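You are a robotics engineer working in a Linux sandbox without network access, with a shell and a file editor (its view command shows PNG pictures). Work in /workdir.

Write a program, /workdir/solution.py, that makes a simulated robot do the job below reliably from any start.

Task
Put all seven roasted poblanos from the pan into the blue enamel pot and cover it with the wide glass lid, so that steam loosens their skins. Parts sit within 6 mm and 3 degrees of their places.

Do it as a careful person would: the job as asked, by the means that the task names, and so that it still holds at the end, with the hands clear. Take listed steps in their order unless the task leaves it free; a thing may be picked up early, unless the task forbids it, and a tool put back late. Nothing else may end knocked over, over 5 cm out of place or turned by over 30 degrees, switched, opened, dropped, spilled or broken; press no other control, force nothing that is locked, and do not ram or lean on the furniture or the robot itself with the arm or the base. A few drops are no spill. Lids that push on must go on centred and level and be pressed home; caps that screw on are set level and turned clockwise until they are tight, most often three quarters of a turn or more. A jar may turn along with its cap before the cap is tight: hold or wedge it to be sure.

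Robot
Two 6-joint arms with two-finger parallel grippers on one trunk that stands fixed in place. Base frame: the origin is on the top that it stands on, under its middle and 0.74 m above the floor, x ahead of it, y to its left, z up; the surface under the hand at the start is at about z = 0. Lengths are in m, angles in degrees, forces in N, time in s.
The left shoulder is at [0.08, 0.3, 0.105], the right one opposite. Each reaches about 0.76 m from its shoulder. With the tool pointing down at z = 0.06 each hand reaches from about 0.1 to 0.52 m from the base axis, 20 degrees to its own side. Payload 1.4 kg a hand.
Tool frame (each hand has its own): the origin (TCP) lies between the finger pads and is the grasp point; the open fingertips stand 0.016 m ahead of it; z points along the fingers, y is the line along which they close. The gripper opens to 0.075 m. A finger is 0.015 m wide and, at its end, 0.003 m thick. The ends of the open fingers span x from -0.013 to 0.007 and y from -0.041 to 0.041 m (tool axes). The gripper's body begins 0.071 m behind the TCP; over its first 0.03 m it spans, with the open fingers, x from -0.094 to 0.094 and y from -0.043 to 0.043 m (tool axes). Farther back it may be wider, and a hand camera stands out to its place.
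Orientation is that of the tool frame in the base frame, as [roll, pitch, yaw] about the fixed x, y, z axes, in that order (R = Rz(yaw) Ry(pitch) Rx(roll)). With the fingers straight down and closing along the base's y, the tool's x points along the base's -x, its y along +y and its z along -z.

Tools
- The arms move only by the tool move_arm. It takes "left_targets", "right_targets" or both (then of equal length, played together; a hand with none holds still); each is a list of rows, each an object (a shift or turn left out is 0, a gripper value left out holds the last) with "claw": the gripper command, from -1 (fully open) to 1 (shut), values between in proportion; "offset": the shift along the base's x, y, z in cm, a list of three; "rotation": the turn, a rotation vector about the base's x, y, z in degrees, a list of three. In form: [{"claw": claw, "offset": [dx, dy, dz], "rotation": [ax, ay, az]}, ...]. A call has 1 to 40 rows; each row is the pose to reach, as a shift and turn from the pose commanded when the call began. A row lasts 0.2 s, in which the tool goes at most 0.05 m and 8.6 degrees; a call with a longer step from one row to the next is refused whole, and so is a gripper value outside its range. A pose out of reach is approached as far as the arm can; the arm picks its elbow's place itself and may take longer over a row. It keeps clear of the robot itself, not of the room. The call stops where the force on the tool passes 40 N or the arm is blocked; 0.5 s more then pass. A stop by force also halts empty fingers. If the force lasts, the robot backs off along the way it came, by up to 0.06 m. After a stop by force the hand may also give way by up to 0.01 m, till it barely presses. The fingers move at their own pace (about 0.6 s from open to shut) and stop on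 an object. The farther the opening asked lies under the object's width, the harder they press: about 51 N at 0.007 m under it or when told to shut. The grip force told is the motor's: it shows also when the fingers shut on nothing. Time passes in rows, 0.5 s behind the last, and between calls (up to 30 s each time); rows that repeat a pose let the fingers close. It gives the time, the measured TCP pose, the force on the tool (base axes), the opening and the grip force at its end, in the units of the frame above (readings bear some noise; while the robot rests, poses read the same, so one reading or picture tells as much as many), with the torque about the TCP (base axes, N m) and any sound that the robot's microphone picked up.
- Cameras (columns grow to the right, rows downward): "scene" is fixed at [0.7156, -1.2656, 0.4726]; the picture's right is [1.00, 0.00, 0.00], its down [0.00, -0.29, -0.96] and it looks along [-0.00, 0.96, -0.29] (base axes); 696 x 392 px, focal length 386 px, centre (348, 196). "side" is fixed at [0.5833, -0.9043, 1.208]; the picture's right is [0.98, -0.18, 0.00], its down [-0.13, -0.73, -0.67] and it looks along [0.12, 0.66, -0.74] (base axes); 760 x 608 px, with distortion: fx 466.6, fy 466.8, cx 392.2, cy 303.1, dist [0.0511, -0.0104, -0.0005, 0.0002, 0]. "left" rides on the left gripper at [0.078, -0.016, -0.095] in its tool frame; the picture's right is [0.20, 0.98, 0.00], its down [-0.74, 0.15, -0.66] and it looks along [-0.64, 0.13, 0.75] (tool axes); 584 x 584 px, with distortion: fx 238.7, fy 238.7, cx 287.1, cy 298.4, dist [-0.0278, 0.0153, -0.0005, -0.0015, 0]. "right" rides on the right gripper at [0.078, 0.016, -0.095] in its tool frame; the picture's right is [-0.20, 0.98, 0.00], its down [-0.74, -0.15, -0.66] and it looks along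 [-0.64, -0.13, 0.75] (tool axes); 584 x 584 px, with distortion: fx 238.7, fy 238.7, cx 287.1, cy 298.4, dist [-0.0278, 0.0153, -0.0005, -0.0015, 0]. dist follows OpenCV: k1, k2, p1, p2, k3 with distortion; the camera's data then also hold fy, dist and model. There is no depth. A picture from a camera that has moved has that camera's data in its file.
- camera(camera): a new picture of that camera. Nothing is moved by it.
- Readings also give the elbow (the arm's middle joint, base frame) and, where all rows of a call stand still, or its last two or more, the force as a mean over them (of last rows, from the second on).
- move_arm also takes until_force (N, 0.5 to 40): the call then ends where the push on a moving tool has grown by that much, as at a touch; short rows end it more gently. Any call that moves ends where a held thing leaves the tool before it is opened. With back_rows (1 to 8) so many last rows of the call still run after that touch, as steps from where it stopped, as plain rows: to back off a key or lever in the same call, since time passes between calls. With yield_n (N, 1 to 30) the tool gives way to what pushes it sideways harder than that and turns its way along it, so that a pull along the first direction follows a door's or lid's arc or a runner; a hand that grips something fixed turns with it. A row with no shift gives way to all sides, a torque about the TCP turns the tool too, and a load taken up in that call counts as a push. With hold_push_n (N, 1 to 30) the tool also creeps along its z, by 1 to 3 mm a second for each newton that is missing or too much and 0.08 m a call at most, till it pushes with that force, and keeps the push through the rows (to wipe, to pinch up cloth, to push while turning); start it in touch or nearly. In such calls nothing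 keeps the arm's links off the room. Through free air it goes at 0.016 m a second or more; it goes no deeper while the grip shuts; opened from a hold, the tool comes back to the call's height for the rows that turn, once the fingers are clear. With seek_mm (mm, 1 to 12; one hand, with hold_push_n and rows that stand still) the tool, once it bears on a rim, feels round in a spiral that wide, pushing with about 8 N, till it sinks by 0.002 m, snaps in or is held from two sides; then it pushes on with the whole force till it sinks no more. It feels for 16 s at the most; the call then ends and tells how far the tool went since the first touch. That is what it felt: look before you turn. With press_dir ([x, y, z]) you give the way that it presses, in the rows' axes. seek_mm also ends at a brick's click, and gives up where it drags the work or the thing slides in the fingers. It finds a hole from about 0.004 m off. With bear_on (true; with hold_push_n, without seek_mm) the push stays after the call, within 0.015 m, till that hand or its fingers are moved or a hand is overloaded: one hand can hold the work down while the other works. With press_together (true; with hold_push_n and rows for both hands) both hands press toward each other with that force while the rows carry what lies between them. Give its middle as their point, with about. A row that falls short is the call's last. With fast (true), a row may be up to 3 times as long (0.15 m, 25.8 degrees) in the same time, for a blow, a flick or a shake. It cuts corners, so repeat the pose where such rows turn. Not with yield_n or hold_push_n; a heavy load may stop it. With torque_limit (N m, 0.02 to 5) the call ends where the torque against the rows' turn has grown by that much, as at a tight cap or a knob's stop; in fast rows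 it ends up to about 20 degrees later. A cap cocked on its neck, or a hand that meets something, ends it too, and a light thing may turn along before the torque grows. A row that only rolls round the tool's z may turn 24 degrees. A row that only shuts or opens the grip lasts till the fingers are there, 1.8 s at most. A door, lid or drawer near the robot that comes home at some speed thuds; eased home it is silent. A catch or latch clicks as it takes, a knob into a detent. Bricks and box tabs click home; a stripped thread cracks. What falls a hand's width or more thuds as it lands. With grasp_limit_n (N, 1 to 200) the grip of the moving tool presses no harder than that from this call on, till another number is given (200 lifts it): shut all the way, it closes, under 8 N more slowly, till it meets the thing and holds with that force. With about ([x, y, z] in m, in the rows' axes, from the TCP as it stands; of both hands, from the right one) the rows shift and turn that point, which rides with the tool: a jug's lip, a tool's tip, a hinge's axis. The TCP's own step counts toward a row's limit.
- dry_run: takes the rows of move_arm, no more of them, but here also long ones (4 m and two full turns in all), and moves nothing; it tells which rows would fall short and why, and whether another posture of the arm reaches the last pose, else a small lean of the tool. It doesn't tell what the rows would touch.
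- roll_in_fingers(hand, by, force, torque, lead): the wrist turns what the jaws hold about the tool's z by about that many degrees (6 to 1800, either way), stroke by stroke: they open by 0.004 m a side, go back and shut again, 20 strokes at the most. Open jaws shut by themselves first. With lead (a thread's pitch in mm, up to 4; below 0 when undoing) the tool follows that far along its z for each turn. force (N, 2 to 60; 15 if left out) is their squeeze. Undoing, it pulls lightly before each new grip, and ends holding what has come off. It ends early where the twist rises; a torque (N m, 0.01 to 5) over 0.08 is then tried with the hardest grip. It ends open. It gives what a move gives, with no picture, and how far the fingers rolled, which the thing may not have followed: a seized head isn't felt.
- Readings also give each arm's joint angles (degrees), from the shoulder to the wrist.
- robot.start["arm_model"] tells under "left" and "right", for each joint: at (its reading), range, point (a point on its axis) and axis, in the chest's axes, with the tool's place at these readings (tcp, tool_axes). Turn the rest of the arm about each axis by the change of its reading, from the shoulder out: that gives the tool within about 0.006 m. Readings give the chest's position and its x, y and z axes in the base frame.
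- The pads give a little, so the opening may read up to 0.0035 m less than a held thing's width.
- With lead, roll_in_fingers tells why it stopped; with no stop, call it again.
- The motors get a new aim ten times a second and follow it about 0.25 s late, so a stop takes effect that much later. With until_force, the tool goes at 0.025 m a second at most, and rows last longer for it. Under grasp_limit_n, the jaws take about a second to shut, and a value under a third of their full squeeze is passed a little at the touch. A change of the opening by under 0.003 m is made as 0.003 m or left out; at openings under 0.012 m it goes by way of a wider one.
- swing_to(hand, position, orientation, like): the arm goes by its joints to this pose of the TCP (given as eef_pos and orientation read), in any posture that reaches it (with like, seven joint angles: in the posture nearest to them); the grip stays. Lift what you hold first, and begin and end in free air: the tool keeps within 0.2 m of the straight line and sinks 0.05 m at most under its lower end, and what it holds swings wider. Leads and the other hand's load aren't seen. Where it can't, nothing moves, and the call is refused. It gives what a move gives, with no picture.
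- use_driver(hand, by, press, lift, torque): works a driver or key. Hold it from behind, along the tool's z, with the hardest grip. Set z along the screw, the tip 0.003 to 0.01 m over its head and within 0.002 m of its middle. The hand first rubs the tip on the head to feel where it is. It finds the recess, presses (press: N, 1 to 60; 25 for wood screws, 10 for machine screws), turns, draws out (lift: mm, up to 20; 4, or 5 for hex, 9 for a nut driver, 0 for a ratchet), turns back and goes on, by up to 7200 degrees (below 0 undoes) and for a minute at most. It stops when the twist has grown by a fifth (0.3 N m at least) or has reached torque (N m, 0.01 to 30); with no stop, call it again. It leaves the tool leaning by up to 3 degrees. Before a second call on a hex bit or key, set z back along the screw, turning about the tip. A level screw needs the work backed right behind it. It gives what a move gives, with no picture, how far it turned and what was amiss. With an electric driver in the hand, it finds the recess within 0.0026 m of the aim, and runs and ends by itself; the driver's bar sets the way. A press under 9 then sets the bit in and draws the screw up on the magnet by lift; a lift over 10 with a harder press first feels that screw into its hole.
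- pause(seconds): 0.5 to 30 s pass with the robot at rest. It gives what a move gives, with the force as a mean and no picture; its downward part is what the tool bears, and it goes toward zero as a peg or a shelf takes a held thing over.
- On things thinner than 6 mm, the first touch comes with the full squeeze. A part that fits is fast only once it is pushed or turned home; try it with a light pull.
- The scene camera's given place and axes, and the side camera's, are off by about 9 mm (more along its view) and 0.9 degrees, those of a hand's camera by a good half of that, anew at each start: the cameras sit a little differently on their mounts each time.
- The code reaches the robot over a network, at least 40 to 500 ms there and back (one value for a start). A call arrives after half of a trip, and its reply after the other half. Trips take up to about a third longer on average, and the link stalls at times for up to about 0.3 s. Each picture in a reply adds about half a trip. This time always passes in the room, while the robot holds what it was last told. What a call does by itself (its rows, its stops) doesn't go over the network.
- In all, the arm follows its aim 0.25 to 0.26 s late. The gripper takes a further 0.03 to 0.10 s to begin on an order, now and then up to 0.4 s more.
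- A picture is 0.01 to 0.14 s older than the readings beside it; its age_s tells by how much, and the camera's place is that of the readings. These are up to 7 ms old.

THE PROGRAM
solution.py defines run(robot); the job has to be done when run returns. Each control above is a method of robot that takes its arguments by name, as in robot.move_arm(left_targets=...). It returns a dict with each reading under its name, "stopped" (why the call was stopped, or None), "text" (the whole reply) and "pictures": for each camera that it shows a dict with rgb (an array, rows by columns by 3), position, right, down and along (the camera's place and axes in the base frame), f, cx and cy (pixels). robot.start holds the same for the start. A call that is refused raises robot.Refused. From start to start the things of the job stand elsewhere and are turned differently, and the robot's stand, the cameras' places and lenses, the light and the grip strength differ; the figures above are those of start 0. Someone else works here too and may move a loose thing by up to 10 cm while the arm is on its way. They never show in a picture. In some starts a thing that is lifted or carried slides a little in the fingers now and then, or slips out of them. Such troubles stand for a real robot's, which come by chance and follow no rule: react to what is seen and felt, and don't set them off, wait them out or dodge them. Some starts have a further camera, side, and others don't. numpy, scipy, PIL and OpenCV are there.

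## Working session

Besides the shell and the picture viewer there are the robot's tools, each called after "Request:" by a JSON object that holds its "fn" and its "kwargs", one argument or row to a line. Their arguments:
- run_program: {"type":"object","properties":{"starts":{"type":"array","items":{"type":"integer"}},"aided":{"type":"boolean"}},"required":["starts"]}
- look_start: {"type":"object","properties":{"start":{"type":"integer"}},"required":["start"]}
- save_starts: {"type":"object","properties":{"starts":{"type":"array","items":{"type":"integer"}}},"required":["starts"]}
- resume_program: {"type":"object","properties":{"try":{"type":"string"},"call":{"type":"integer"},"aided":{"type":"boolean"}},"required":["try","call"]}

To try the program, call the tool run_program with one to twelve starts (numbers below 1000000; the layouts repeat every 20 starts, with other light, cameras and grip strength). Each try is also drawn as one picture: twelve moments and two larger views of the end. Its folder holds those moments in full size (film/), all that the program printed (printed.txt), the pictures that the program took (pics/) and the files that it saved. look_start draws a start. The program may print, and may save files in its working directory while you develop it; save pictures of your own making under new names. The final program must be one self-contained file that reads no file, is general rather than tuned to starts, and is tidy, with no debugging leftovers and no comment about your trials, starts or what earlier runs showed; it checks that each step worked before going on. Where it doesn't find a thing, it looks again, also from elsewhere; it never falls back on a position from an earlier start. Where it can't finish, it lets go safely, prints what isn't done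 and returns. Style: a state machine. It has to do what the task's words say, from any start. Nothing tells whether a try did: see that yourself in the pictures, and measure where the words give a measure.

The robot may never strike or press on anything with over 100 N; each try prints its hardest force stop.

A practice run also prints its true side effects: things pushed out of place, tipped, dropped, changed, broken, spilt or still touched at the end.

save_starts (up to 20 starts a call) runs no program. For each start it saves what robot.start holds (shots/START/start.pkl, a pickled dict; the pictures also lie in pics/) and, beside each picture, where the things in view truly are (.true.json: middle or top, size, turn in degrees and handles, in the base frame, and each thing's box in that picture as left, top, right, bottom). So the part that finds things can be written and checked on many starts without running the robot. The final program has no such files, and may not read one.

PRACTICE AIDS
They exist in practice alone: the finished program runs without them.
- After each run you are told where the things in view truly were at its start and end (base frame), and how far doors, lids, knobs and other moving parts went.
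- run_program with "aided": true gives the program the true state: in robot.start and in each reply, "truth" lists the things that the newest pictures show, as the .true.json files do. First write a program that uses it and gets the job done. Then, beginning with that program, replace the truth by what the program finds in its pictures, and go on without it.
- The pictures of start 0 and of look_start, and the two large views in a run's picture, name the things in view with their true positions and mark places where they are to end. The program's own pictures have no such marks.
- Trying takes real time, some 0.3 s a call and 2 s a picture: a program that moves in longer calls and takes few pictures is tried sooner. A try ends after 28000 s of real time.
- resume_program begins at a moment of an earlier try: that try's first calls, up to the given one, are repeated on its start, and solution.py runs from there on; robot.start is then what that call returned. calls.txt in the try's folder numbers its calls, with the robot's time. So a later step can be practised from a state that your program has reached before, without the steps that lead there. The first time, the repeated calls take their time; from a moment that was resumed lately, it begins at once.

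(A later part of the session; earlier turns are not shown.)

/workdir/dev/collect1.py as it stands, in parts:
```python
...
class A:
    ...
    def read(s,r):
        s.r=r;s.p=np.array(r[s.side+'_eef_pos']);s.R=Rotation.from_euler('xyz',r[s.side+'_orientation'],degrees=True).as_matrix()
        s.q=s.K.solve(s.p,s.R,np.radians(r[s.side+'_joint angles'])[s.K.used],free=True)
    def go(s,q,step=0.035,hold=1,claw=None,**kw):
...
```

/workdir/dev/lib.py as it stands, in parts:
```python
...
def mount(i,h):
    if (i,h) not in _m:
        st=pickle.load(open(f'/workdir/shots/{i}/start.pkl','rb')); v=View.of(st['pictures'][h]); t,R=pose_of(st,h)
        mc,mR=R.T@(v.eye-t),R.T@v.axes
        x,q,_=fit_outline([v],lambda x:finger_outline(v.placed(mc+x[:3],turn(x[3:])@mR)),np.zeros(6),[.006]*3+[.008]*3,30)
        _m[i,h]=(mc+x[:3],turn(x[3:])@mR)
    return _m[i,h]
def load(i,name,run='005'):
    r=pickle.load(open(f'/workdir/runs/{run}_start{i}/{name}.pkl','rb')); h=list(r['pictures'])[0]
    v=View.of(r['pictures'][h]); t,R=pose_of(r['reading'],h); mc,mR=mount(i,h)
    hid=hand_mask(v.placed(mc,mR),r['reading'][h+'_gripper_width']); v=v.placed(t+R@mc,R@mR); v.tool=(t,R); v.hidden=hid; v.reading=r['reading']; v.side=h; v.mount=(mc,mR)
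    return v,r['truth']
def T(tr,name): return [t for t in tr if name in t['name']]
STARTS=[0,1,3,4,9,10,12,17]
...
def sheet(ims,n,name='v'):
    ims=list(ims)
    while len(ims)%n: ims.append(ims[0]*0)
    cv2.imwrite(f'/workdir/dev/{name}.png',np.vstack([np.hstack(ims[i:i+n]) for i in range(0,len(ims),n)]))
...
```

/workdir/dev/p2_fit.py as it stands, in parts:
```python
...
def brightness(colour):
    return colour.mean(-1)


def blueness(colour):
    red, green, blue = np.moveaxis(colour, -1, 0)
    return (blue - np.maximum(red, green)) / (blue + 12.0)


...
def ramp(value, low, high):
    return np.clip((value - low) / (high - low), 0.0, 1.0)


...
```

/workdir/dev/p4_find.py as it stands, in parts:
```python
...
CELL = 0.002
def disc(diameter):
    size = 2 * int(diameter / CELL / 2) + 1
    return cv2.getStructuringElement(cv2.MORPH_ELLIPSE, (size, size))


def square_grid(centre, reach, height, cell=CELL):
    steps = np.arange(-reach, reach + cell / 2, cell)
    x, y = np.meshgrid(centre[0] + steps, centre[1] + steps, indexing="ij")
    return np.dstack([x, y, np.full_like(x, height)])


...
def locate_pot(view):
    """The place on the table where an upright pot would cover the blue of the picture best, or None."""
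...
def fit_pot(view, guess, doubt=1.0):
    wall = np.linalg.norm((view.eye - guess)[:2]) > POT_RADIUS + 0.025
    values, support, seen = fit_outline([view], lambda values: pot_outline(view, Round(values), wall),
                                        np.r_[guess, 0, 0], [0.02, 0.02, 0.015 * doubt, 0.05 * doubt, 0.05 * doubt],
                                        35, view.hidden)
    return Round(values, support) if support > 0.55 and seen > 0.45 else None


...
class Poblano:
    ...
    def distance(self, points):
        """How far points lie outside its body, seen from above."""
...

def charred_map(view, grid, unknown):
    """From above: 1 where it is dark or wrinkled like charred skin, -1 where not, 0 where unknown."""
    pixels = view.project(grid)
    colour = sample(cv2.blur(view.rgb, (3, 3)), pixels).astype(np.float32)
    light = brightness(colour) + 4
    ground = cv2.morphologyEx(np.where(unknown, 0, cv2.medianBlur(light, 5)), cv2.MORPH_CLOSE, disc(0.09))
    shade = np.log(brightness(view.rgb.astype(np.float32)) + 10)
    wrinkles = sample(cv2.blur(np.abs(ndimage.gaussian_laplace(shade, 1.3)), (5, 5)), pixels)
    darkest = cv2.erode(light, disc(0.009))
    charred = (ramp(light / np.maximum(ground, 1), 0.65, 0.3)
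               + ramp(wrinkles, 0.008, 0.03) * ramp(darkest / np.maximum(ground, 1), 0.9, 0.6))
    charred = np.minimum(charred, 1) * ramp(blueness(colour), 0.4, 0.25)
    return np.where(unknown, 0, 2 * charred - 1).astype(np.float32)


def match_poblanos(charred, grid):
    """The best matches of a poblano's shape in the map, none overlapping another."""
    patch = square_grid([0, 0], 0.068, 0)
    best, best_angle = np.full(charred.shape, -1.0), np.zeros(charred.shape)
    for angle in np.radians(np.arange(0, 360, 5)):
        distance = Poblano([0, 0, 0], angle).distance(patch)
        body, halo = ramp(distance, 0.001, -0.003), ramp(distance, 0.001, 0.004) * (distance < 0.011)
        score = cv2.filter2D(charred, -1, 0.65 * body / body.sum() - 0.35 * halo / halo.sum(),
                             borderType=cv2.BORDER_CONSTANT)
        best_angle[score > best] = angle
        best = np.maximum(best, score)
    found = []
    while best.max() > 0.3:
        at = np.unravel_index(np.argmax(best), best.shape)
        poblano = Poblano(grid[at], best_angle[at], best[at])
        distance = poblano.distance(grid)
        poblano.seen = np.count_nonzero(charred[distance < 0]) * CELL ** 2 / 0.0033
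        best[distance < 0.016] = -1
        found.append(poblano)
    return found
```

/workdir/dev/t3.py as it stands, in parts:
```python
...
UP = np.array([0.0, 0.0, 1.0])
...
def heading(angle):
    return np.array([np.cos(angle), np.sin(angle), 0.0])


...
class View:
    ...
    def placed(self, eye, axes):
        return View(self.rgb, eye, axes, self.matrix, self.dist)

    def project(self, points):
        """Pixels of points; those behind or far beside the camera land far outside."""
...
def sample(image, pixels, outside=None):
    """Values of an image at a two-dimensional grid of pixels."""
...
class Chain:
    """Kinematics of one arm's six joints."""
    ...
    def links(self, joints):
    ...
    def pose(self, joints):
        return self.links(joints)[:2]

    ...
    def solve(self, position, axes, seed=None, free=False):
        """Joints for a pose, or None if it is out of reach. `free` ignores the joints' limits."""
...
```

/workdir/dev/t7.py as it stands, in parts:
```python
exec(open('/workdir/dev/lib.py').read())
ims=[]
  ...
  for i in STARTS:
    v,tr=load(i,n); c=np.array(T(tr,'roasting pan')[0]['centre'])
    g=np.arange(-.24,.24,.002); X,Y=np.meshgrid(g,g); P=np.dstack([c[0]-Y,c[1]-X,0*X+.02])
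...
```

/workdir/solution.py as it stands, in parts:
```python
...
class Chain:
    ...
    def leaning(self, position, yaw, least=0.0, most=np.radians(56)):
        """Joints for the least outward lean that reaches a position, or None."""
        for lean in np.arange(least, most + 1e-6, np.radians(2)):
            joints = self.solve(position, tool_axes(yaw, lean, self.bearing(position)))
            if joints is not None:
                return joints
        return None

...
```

View /workdir/dev/v.png

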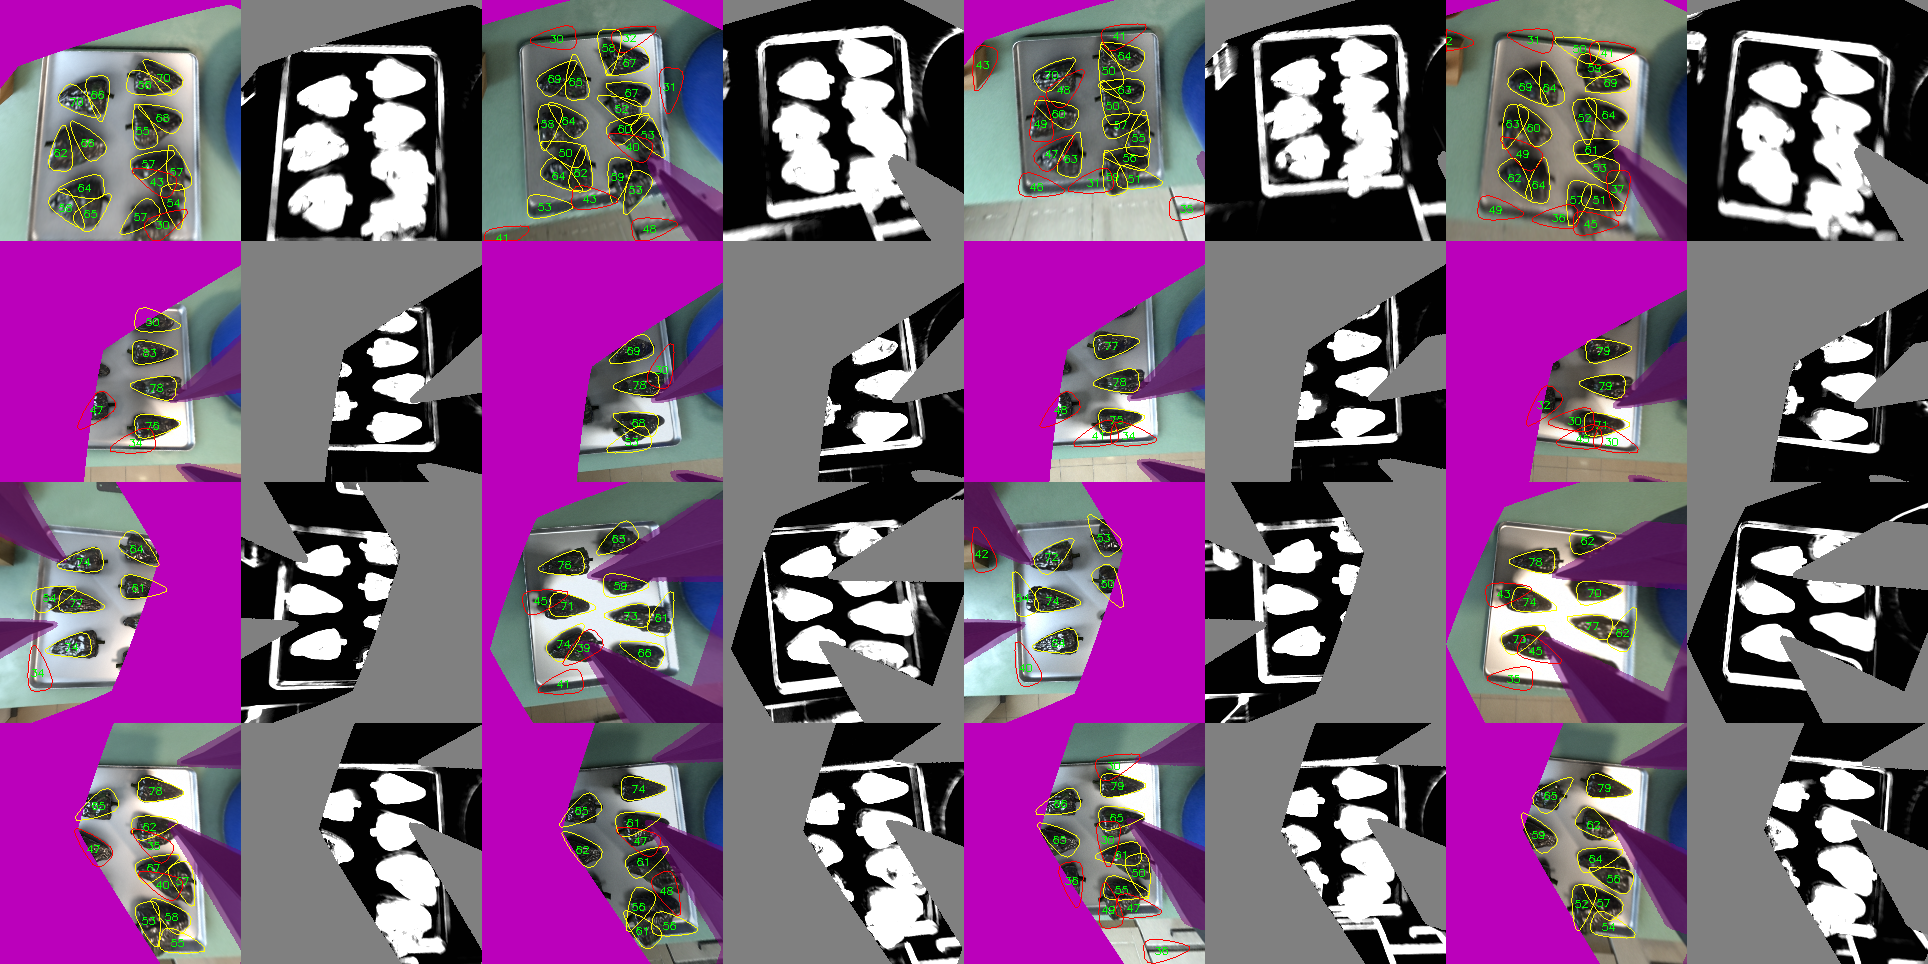

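```bash
cd /workdir; python - <<'E'
s=open('dev/p4_find.py').read()
a=s.index('def charred_map'); b=s.index('def match_poblanos')
s=s[:a]+'''def charred_map(view, grid, hidden):
    """From above: 1 where it is dark or wrinkled like charred skin, -1 where not, 0 where unknown."""
    shade = np.log(brightness(view.rgb.astype(np.float32)) + 10)
    wrinkles = ramp(cv2.blur(np.abs(ndimage.gaussian_laplace(shade, 1.2)), (5, 5)), 0.008, 0.03)
    wrinkles = cv2.erode(cv2.dilate(wrinkles, np.ones((3, 3))), cv2.getStructuringElement(cv2.MORPH_ELLIPSE, (11, 11)))
    layers = []
    for level in (-0.007, 0.007):
        pixels = view.project(grid + level * UP)
        unknown = sample(hidden, pixels, 1) > 0
        colour = sample(cv2.blur(view.rgb, (3, 3)), pixels).astype(np.float32)
        light = brightness(colour) + 4
        ground = cv2.morphologyEx(np.where(unknown, 0, cv2.medianBlur(light, 5)), cv2.MORPH_CLOSE, disc(0.09)) + 1
        charred = (ramp(light / ground, 0.65, 0.3)
                   + sample(wrinkles, pixels) * ramp(cv2.erode(light, disc(0.009)) / ground, 0.9, 0.6))
        charred = np.minimum(charred, 1) * ramp(blueness(colour), 0.4, 0.25)
        layers.append(np.where(unknown, 0, 2 * charred - 1).astype(np.float32))
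    return np.minimum(*layers)


'''+s[b:]
s=s.replace('''        best[distance < 0.016] = -1
        found.append(poblano)
''','''        best[distance < 0.016] = -1
        if taken[distance < 0].mean() < 0.15:
            taken |= distance < 0
            found.append(poblano)
''').replace("    found = []\n    while best.max() > 0.3","    found, taken = [], np.zeros(charred.shape, bool)\n    while best.max() > 0.4")
open('dev/p4_find.py','w').write(s)
E
cat > dev/t8.py <<'E'
exec(open('/workdir/dev/lib.py').read())
def model(i,h):
    return Chain(pickle.load(open(f'/workdir/shots/{i}/start.pkl','rb')),h)
def joints(K,v): return K.solve(*v.tool,np.radians(v.reading[v.side+'_joint angles'])[K.used],free=True)
def corrected(K,v,d):
    t,R=K.pose(joints(K,v)+d); w=v.placed(t+R@v.mount[0],R@v.mount[1]); w.hidden=v.hidden; return w
ims=[];E0=[];E1=[]
for i in STARTS:
    K=model(i,'right'); d=np.zeros(6); P=np.eye(6)*np.radians(1.7)**2
    for n in ('pan0','pot0','obs0','pot1'):
        v,tr=load(i,n); w=corrected(K,v,d); pot=fit_pot(w,locate_pot(w)); _,_,pts,ax=K.links(joints(K,v)+d)
        H=np.vstack([ax.T[:2],np.cross(ax,pot.centre-pts).T[2]]); y=-pot.values[[3,4,2]]
        Kg=P@H.T@np.linalg.inv(H@P@H.T+np.diag([.012,.012,.004])**2); d=d+Kg@y; P=P-Kg@H@P+np.eye(6)*.002**2
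        c=np.array(T(tr,'pot')[0]['centre'])-[0,0,.055]
        print(i,n,'innov',np.degrees(y[:2]).round(1),((pot.centre-c)*1000).round(),'d',np.degrees(d).round(1))
    for n in ('pan0','pep0a','pep0b','pep3a','pep3b','pep5a','pep5b'):
        v,tr=load(i,n); c=np.array(T(tr,'roasting pan')[0]['centre']); G=square_grid(c,.24,.02)
        TP=np.array([t['centre'] for t in T(tr,'poblano')]); TY=[t['yaw'] for t in T(tr,'poblano')]
        out=[]
        for w,E in ((v,E0),(corrected(K,v,d),E1)):
            m=charred_map(w,G,w.hidden); F=match_poblanos(m,G)
            if n!='pan0':
                k=np.argmin(np.linalg.norm((TP-v.tool[0])[:,:2],axis=1)); p=min(F,key=lambda p:np.linalg.norm(p.centre-TP[k]))
                e=p.centre-TP[k]; E.append([e@heading(p.angle)*1000,e@heading(p.angle+np.pi/2)*1000,(np.degrees(p.angle)-TY[k]-72+90)%180-90,p.match*100,p.seen*100]); out.append(np.round(E[-1]))
        if out and n[-1]=='a': print('   ',n,*out)
        if i in (0,1,9,17) and n in ('pan0','pep0a','pep5a','pep3b'):
            unk=m==0; im=sample(w.rgb,w.project(G),(255,0,255))[...,::-1].copy(); im[unk]=im[unk]//2+np.uint8([60,0,60])
            for p in F:
                cv2.drawContours(im,cv2.findContours((p.distance(G)<0).astype(np.uint8),cv2.RETR_LIST,cv2.CHAIN_APPROX_NONE)[0],-1,(0,255,255) if p.match>.6 else (0,0,255),1)
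                u=((p.centre-G[0,0])/CELL).astype(int); cv2.putText(im,'%d'%(p.match*100),(u[1]-8,u[0]+4),0,.35,(0,255,0))
            ims+=[im,np.dstack([(m*127+128).astype(np.uint8)]*3)]
for E in (E0,E1):
    E=np.array(E); print(E.mean(0).round(1),E.std(0).round(1),'b-a',(E[1::2]-E[::2]).mean(0).round(1),(E[1::2]-E[::2]).std(0).round(1))
sheet(ims,8)
E
python dev/t8.py
```

```text
0 pan0 innov [1.1 5.3] [22.  0. 20.] d [ 0.   1.7  1.1  1.9 -1.1  0.7]
0 pot0 innov [-0.3  0.2] [-11.  20.  -5.] d [ 0.   1.2  0.9  2.7 -1.1  0.6]
0 obs0 innov [0.2 0.1] [-7.  3. -3.] d [ 0.   1.1  0.8  3.  -1.3  0.6]
0 pot1 innov [-0.3  0.7] [-18.  14.  -6.] d [ 0.   0.4  0.9  3.7 -1.4  0.4]
    pep0a [  2.  11.   0.  94. 101.] [ -0. -17.   0.  90. 101.]
    pep3a [ -0.   8.  -2.  92. 101.] [  9. -21.  -2.  89. 101.]
    pep5a [ 20.   6.  -1.  90. 101.] [  2. -18.  -1.  93. 101.]
1 pan0 innov [4.1 1.1] [-13. -10. -18.] d [ 0.   0.2  0.4  0.2 -3.   1.8]
1 pot0 innov [-1.5  0.8] [-6. 23. 10.] d [ 0.   1.5 -0.   0.2 -2.9  2.1]
1 obs0 innov [-0.7  1.3] [ 1. 18.  3.] d [ 0.   1.4 -0.   0.5 -2.3  3.4]
1 pot1 innov [-0.6  0.1] [-7. 17.  2.] d [ 0.   1.5 -0.1  0.7 -2.3  3.2]
    pep0a [ -0.   9.   3.  82. 101.] [ -1.  -3.   3.  82. 101.]
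    pep3a [ -4.   7.   6.  92. 101.] [ -3.  -7.   1.  90. 101.]
    pep5a [  7.   7.   2.  86. 101.] [  5.  -6.   2.  91. 101.]
3 pan0 innov [0.5 1. ] [19. -4. -2.] d [ 0.   0.4 -0.1  0.5 -0.5  0.3]
3 pot0 innov [-1.3  0.2] [ 2. 10.  8.] d [ 0.   1.5 -0.3  0.2 -0.4  0.4]
3 obs0 innov [-0.2 -0.7] [8. 4. 1.] d [ 0.   1.6 -0.4  0.1 -0.4  0.1]
3 pot1 innov [-0.9  0.9] [ 1. 11. -0.] d [ 0.   1.6 -0.4  0.6 -0.8 -0.4]
    pep0a [  4.   5.  -1.  91. 101.] [  6.  -2.  -1.  85. 101.]
    pep3a [ -0.   5.   2.  91. 101.] [  2.   1.   2.  89. 101.]
    pep5a [ 14.   2.  -2.  88. 101.] [ 14.  -2.  -2.  91. 101.]
4 pan0 innov [0.3 3.8] [13.  8. 14.] d [ 0.   1.2  0.8  1.4 -0.6  0.3]
4 pot0 innov [-0.5 -0.6] [-12.  15.  -3.] d [ 0.   1.   0.5  1.9 -0.2  0.4]
4 obs0 innov [-0.2  0.5] [-3.  5.  1.] d [0.  0.9 0.5 2.  0.  0.8]
4 pot1 innov [-0.5  0.4] [-10.   9.  -3.] d [ 0.   0.7  0.5  2.5 -0.1  0.7]
    pep0a [ -0.   6.   4.  93. 101.] [  7. -12.  -1.  88. 101.]
    pep3a [ -7.  -0.   2.  92. 101.] [  9. -13.  -3.  89. 102.]
    pep5a [  6.   6.   3.  91. 101.] [ 13. -13.   3.  91. 101.]
9 pan0 innov [ 0.7 -1.6] [-18.  10. -10.] d [ 0.  -0.5 -0.3 -0.6 -0.4  0.2]
9 pot0 innov [-1.  -0.2] [-0. 11.  8.] d [ 0.   0.6 -0.6 -1.2 -0.1  0.3]
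9 obs0 innov [0.4 2.3] [16.  1.  3.] d [ 0.   0.6 -0.6 -0.8  0.8  2.3]
9 pot1 innov [-0.6  0. ] [7. 5. 1.] d [ 0.   0.7 -0.7 -0.7  0.9  2.3]
    pep0a [  4.   0.   4.  86. 101.] [  9.   6.   4.  85. 101.]
    pep3a [  3.   1.   2.  91. 101.] [  4.   7.   2.  92. 101.]
    pep5a [ -5.  -2.   3.  89. 101.] [  1.   4.   3.  89. 101.]
10 pan0 innov [ 0.7 -4.3] [-19.  -0. -18.] d [ 0.  -1.4 -1.4 -1.4 -0.3  0.2]
10 pot0 innov [-0.6  0.1] [10. -4. 12.] d [ 0.  -0.  -1.1 -2.5 -0.4  0.2]
10 obs0 innov [0.2 0.1] [12. -1.  4.] d [ 0.  -0.2 -0.8 -2.5 -0.3  0.4]
10 pot1 innov [-0.5 -0.1] [10.  2.  4.] d [ 0.   0.4 -0.9 -2.9 -0.2  0.4]
    pep0a [ 10.  -4.   4.  85. 101.] [  6.  15.   4.  87. 101.]
    pep3a [ 14.  -3.   2.  90. 101.] [ -0.  14.  -3.  91. 101.]
    pep5a [  8.  -8.  -2.  90. 101.] [  7.  12.  -2.  89. 101.]
12 pan0 innov [ 0.2 -5.3] [-23.   1. -20.] d [ 0.  -1.8 -1.2 -1.9  0.4 -0.2]
12 pot0 innov [-0.9 -1.1] [  7. -10.  13.] d [ 0.   0.3 -1.5 -3.3  0.7 -0.6]
12 obs0 innov [ 0.2 -0.5] [17. -6.  3.] d [ 0.   0.4 -1.4 -3.7  0.6 -0.8]
12 pot1 innov [-0.4 -0.6] [18. -1.  5.] d [ 0.   1.  -1.6 -4.   0.9 -0.7]
    pep0a [ 18.  -9.  -3.  88. 101.] [ 15.  21.   2.  89. 101.]
    pep3a [ 24.  -4.  -5.  90. 101.] [  5.  23.   0.  91. 101.]
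    pep5a [ 14. -10.  -4.  90. 101.] [ 10.  22.  -4.  89. 101.]
17 pan0 innov [-0.3  1.5] [30. -6. 20.] d [ 0.   0.4  1.3  0.2  0.4 -0.2]
17 pot0 innov [-1.7 -0.2] [-0. 10.  3.] d [ 0.   1.   0.6  0.6  0.7 -0.5]
17 obs0 innov [-0.2 -0.2] [10.  1. -2.] d [ 0.   1.   0.5  0.8  0.6 -0.7]
17 pot1 innov [-0.7  0.2] [-3.  6.  1.] d [ 0.   1.1  0.3  1.   0.5 -1. ]
    pep0a [  1.   6.  -3.  87. 101.] [ 15.  -4.  -3.  88. 101.]
    pep3a [ -2.  -1.  -5.  91. 102.] [ 11.  -4.  -5.  87. 102.]
    pep5a [ 11.   2.  -4.  90. 102.] [ 19.  -4.  -4.  92. 102.]
[  5.7   1.4   0.3  88.2 101.2] [7.7 5.  3.4 3.1 0.3] b-a [-0.6 -0.6  0.2 -2.7 -0. ] [2.3 2.1 2.7 2.6 0.2]
[  6.9  -0.1   0.1  87.1 101.3] [ 5.6 12.7  2.8  3.3  0.2] b-a [ 0.1 -0.2  0.6 -3.9  0. ] [1.4 1.1 2.2 2.1 0.1]
```

View /workdir/dev/v.png

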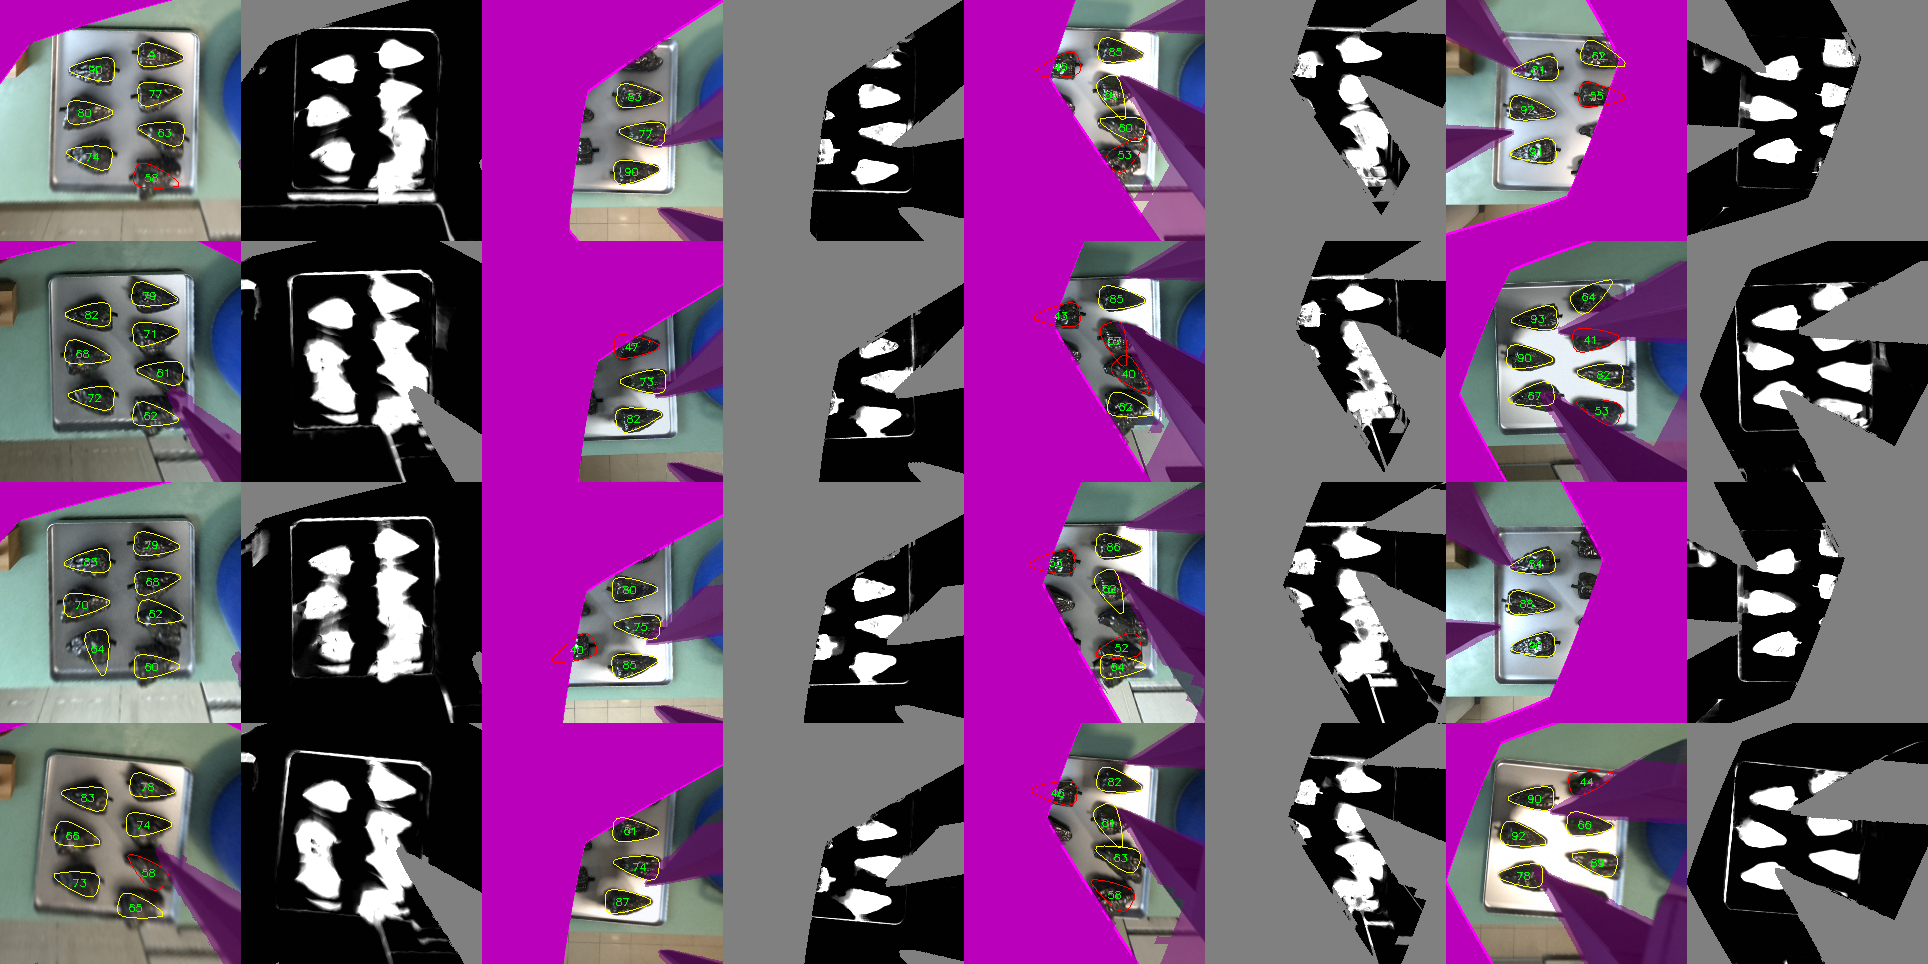

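```bash
cd /workdir; sed -n '/^def run/,$p' runs/005_start0/solution.py | head -40; python - <<'E'
exec(open('/workdir/dev/lib.py').read())
import json
for i in (0,13):
    st=pickle.load(open(f'shots/{i}/start.pkl','rb')); print(st['right_eef_pos'],st['left_eef_pos'])
    seen={}
    for f in glob.glob(f'shots/{i}/pics/*.true.json'):
        d=json.load(open(f)); d=d if isinstance(d,list) else d.get('things',d)
        for t in d: seen[t['name']]=(t.get('centre'),t.get('size'))
    print({k:v for k,v in seen.items() if 'pobl' not in k})
K=Chain(st,'right')
for r in (0.15,0.2,0.3,0.4,0.45,0.5,0.55,0.6,0.65):
    row=[]
    for z in (0.02,0.05,0.105,0.15,0.185,0.22,0.26):
        for roll in (0,np.pi/2):
            q=K.leaning(np.array([0.06+r,-0.3,z]),roll)
            row.append('--' if q is None else '%2d'%round(np.degrees(np.arccos(-K.pose(q)[1][2,2]))))
        row.append('|')
    print(r,*row)
E
```

```text
def run(robot):
    R=A(robot,'right'); L=A(robot,'left')
    lid=np.array(T(robot.start,'lid')[0]['centre']); pot=np.array(T(robot.start,'pot')[0]['centre']); c=pot*[1,1,0]
    R.to(R.p*[1,1,0]+[0,0.02,0.25],0); L.to(L.p*[1,1,0]+[0,0.04,0.2],0)
    R.go(R.gaze(ring((0.39,-0.28),0.2,0.02),np.array([0.2,-0.3,0.33]),0.21)); R.snap('pan0')
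    L.go(L.gaze(ring((0.4,0.41),0.2,0.02),np.array([0.17,0.36,0.3]),0.15)); L.snap('lid0')
    peps=T(robot.start,'poblano')
    for i in (0,3,5):
        if i>=len(peps): continue
        t=peps[i]; p=np.array(t['centre']); yaw=(t['yaw']+90)%180-90+72
        if np.degrees(R.K.bearing(p))<yaw-100: yaw-=180
        R.to(p+[0,0,0.13],yaw); R.to(p+[0,0,0.085],yaw); R.snap(f'pep{i}a'); R.to(p+[0,0,0.045],yaw); R.snap(f'pep{i}b'); R.to(p+[0,0,0.13],yaw)
    R.to([0.33,-0.28,0.22],0)
    b=R.K.bearing(c)
    R.go(R.gaze(ring(c,.145,0.11),c-heading(b)*0.15+UP*0.33,0.17)); R.snap('pot0')
    R.to(c-heading(b)*0.03+UP*0.19,np.degrees(b)+60); R.snap('pot1')
    R.go(R.gaze(np.vstack([ring(c,.145,0.15),ring(c,.14,0)]),c-heading(np.radians(80))*0.32+UP*0.33,0.22)); R.snap('obs0')
    k=lid*[1,1,0]+[0,0,0.052]; b=L.K.bearing(k); d=np.degrees(b)
    L.to(k-heading(b)*0.08+UP*0.08,d,18); L.snap('lid1')
    L.to(k+UP*0.05,d,22); L.snap('lid2')
    L.to(k-UP*0.006,d,22,step=0.012); L.snap('lid3')
    L.go(L.qc,claw=1,hold=4); L.snap('lid4')
    L.to(k+UP*0.15,d,22,step=0.015)
    goal=c+UP*0.205; d=np.degrees(L.K.bearing(c))
    L.to(goal,d,22,step=0.02); r=R.snap('obs1')
    for i,z in enumerate((0.195,0.19)):
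        e=pot-np.array(T(r,'lid')[0]['centre']); goal=goal+e*[1,1,0]; goal[2]=z
        L.to(goal,d,22,hold=2); r=R.snap(f'obs{2+i}'); print(T(r,'lid'),pot)
    for z in (0.175,0.16,0.15):
        goal[2]=z; L.to(goal,d,22,hold=2,step=0.006); r=R.snap(f'obs_{int(z*1000)}'); print(z,L.p,L.r['left_ft_force'],[(t['centre'],t['tilt']) for t in T(r,'lid')])
    L.go(L.qc,claw=-1,hold=3); L.to(goal+UP*0.06,d,22); r=R.snap('obs9'); L.snap('lid9'); print('end',[(t['centre'],t['tilt']) for t in T(r,'lid')],pot)
    pickle.dump((R.log,L.log),open('log.pkl','wb'))
[0.195, -0.5229, 0.1286] [0.3978, 0.2945, 0.1071]
{'blue enamel pot': ([0.348, -0.022, 0.055], [0.353, 0.284, 0.11]), 'wide glass lid': ([0.373, 0.321, 0.03], [0.29, 0.29, 0.06]), 'mill spindle': ([0.255, -0.598, 0.098], [0.014, 0.014, 0.182]), 'spindle block': ([0.255, -0.62, 0.019], [0.1, 0.07, 0.037]), 'crank washer': ([0.255, -0.648, 0.039], [0.024, 0.024, 0.003]), 'clay dish': ([0.11, -0.605, 0.019], [0.11, 0.107, 0.039]), 'nylon bush': ([0.195, -0.702, 0.012], [0.03, 0.029, 0.024]), 'roasting pan': ([0.373, -0.364, 0.007], [0.3, 0.33, 0.014]), 'wing nut': ([0.275, -0.75, 0.01], [0.034, 0.014, 0.019])}
[0.2034, -0.5182, 0.1226] [0.3976, 0.2948, 0.1058]
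{'blue enamel pot': ([0.356, -0.024, 0.055], [0.353, 0.284, 0.11]), 'wide glass lid': ([0.418, 0.321, 0.03], [0.29, 0.29, 0.06]), 'mill spindle': ([0.305, -0.598, 0.098], [0.014, 0.014, 0.182]), 'clay dish': ([0.16, -0.605, 0.019], [0.11, 0.107, 0.039]), 'spindle block': ([0.305, -0.62, 0.019], [0.1, 0.07, 0.037]), 'crank washer': ([0.305, -0.648, 0.039], [0.024, 0.024, 0.003]), 'nylon bush': ([0.245, -0.702, 0.012], [0.03, 0.029, 0.024]), 'bearing bridge': ([0.05, -0.69, 0.007], [0.24, 0.036, 0.014]), 'feed worm': ([0.255, -0.765, 0.017], [0.034, 0.034, 0.034])}
0.15  0  0 |  0  0 |  0  0 |  0  6 | 12 18 | 24 28 | 34 -- |
0.2  0  0 |  0  0 |  0  0 |  0  0 |  8 10 | 18 18 | 28 28 |
0.3  0  0 |  0  0 |  0  0 |  0  0 |  8  6 | 16 12 | 24 20 |
0.4  0  0 |  0  0 |  2  0 |  8  4 | 14 10 | 20 16 | 28 22 |
0.45  0  0 |  2  0 |  8  2 | 16  8 | 20 14 | 26 20 | 34 26 |
0.5 10  0 | 14  4 | 20 10 | 24 14 | 30 20 | 36 26 | 42 32 |
0.55 22 12 | 24 14 | 30 20 | 36 26 | 40 30 | 44 34 | 50 40 |
0.6 34 24 | 36 26 | 40 30 | 46 36 | 50 40 | 54 44 | -- 50 |
0.65 46 36 | 48 38 | 52 42 | 56 46 | -- 50 | -- 54 | -- -- |
```

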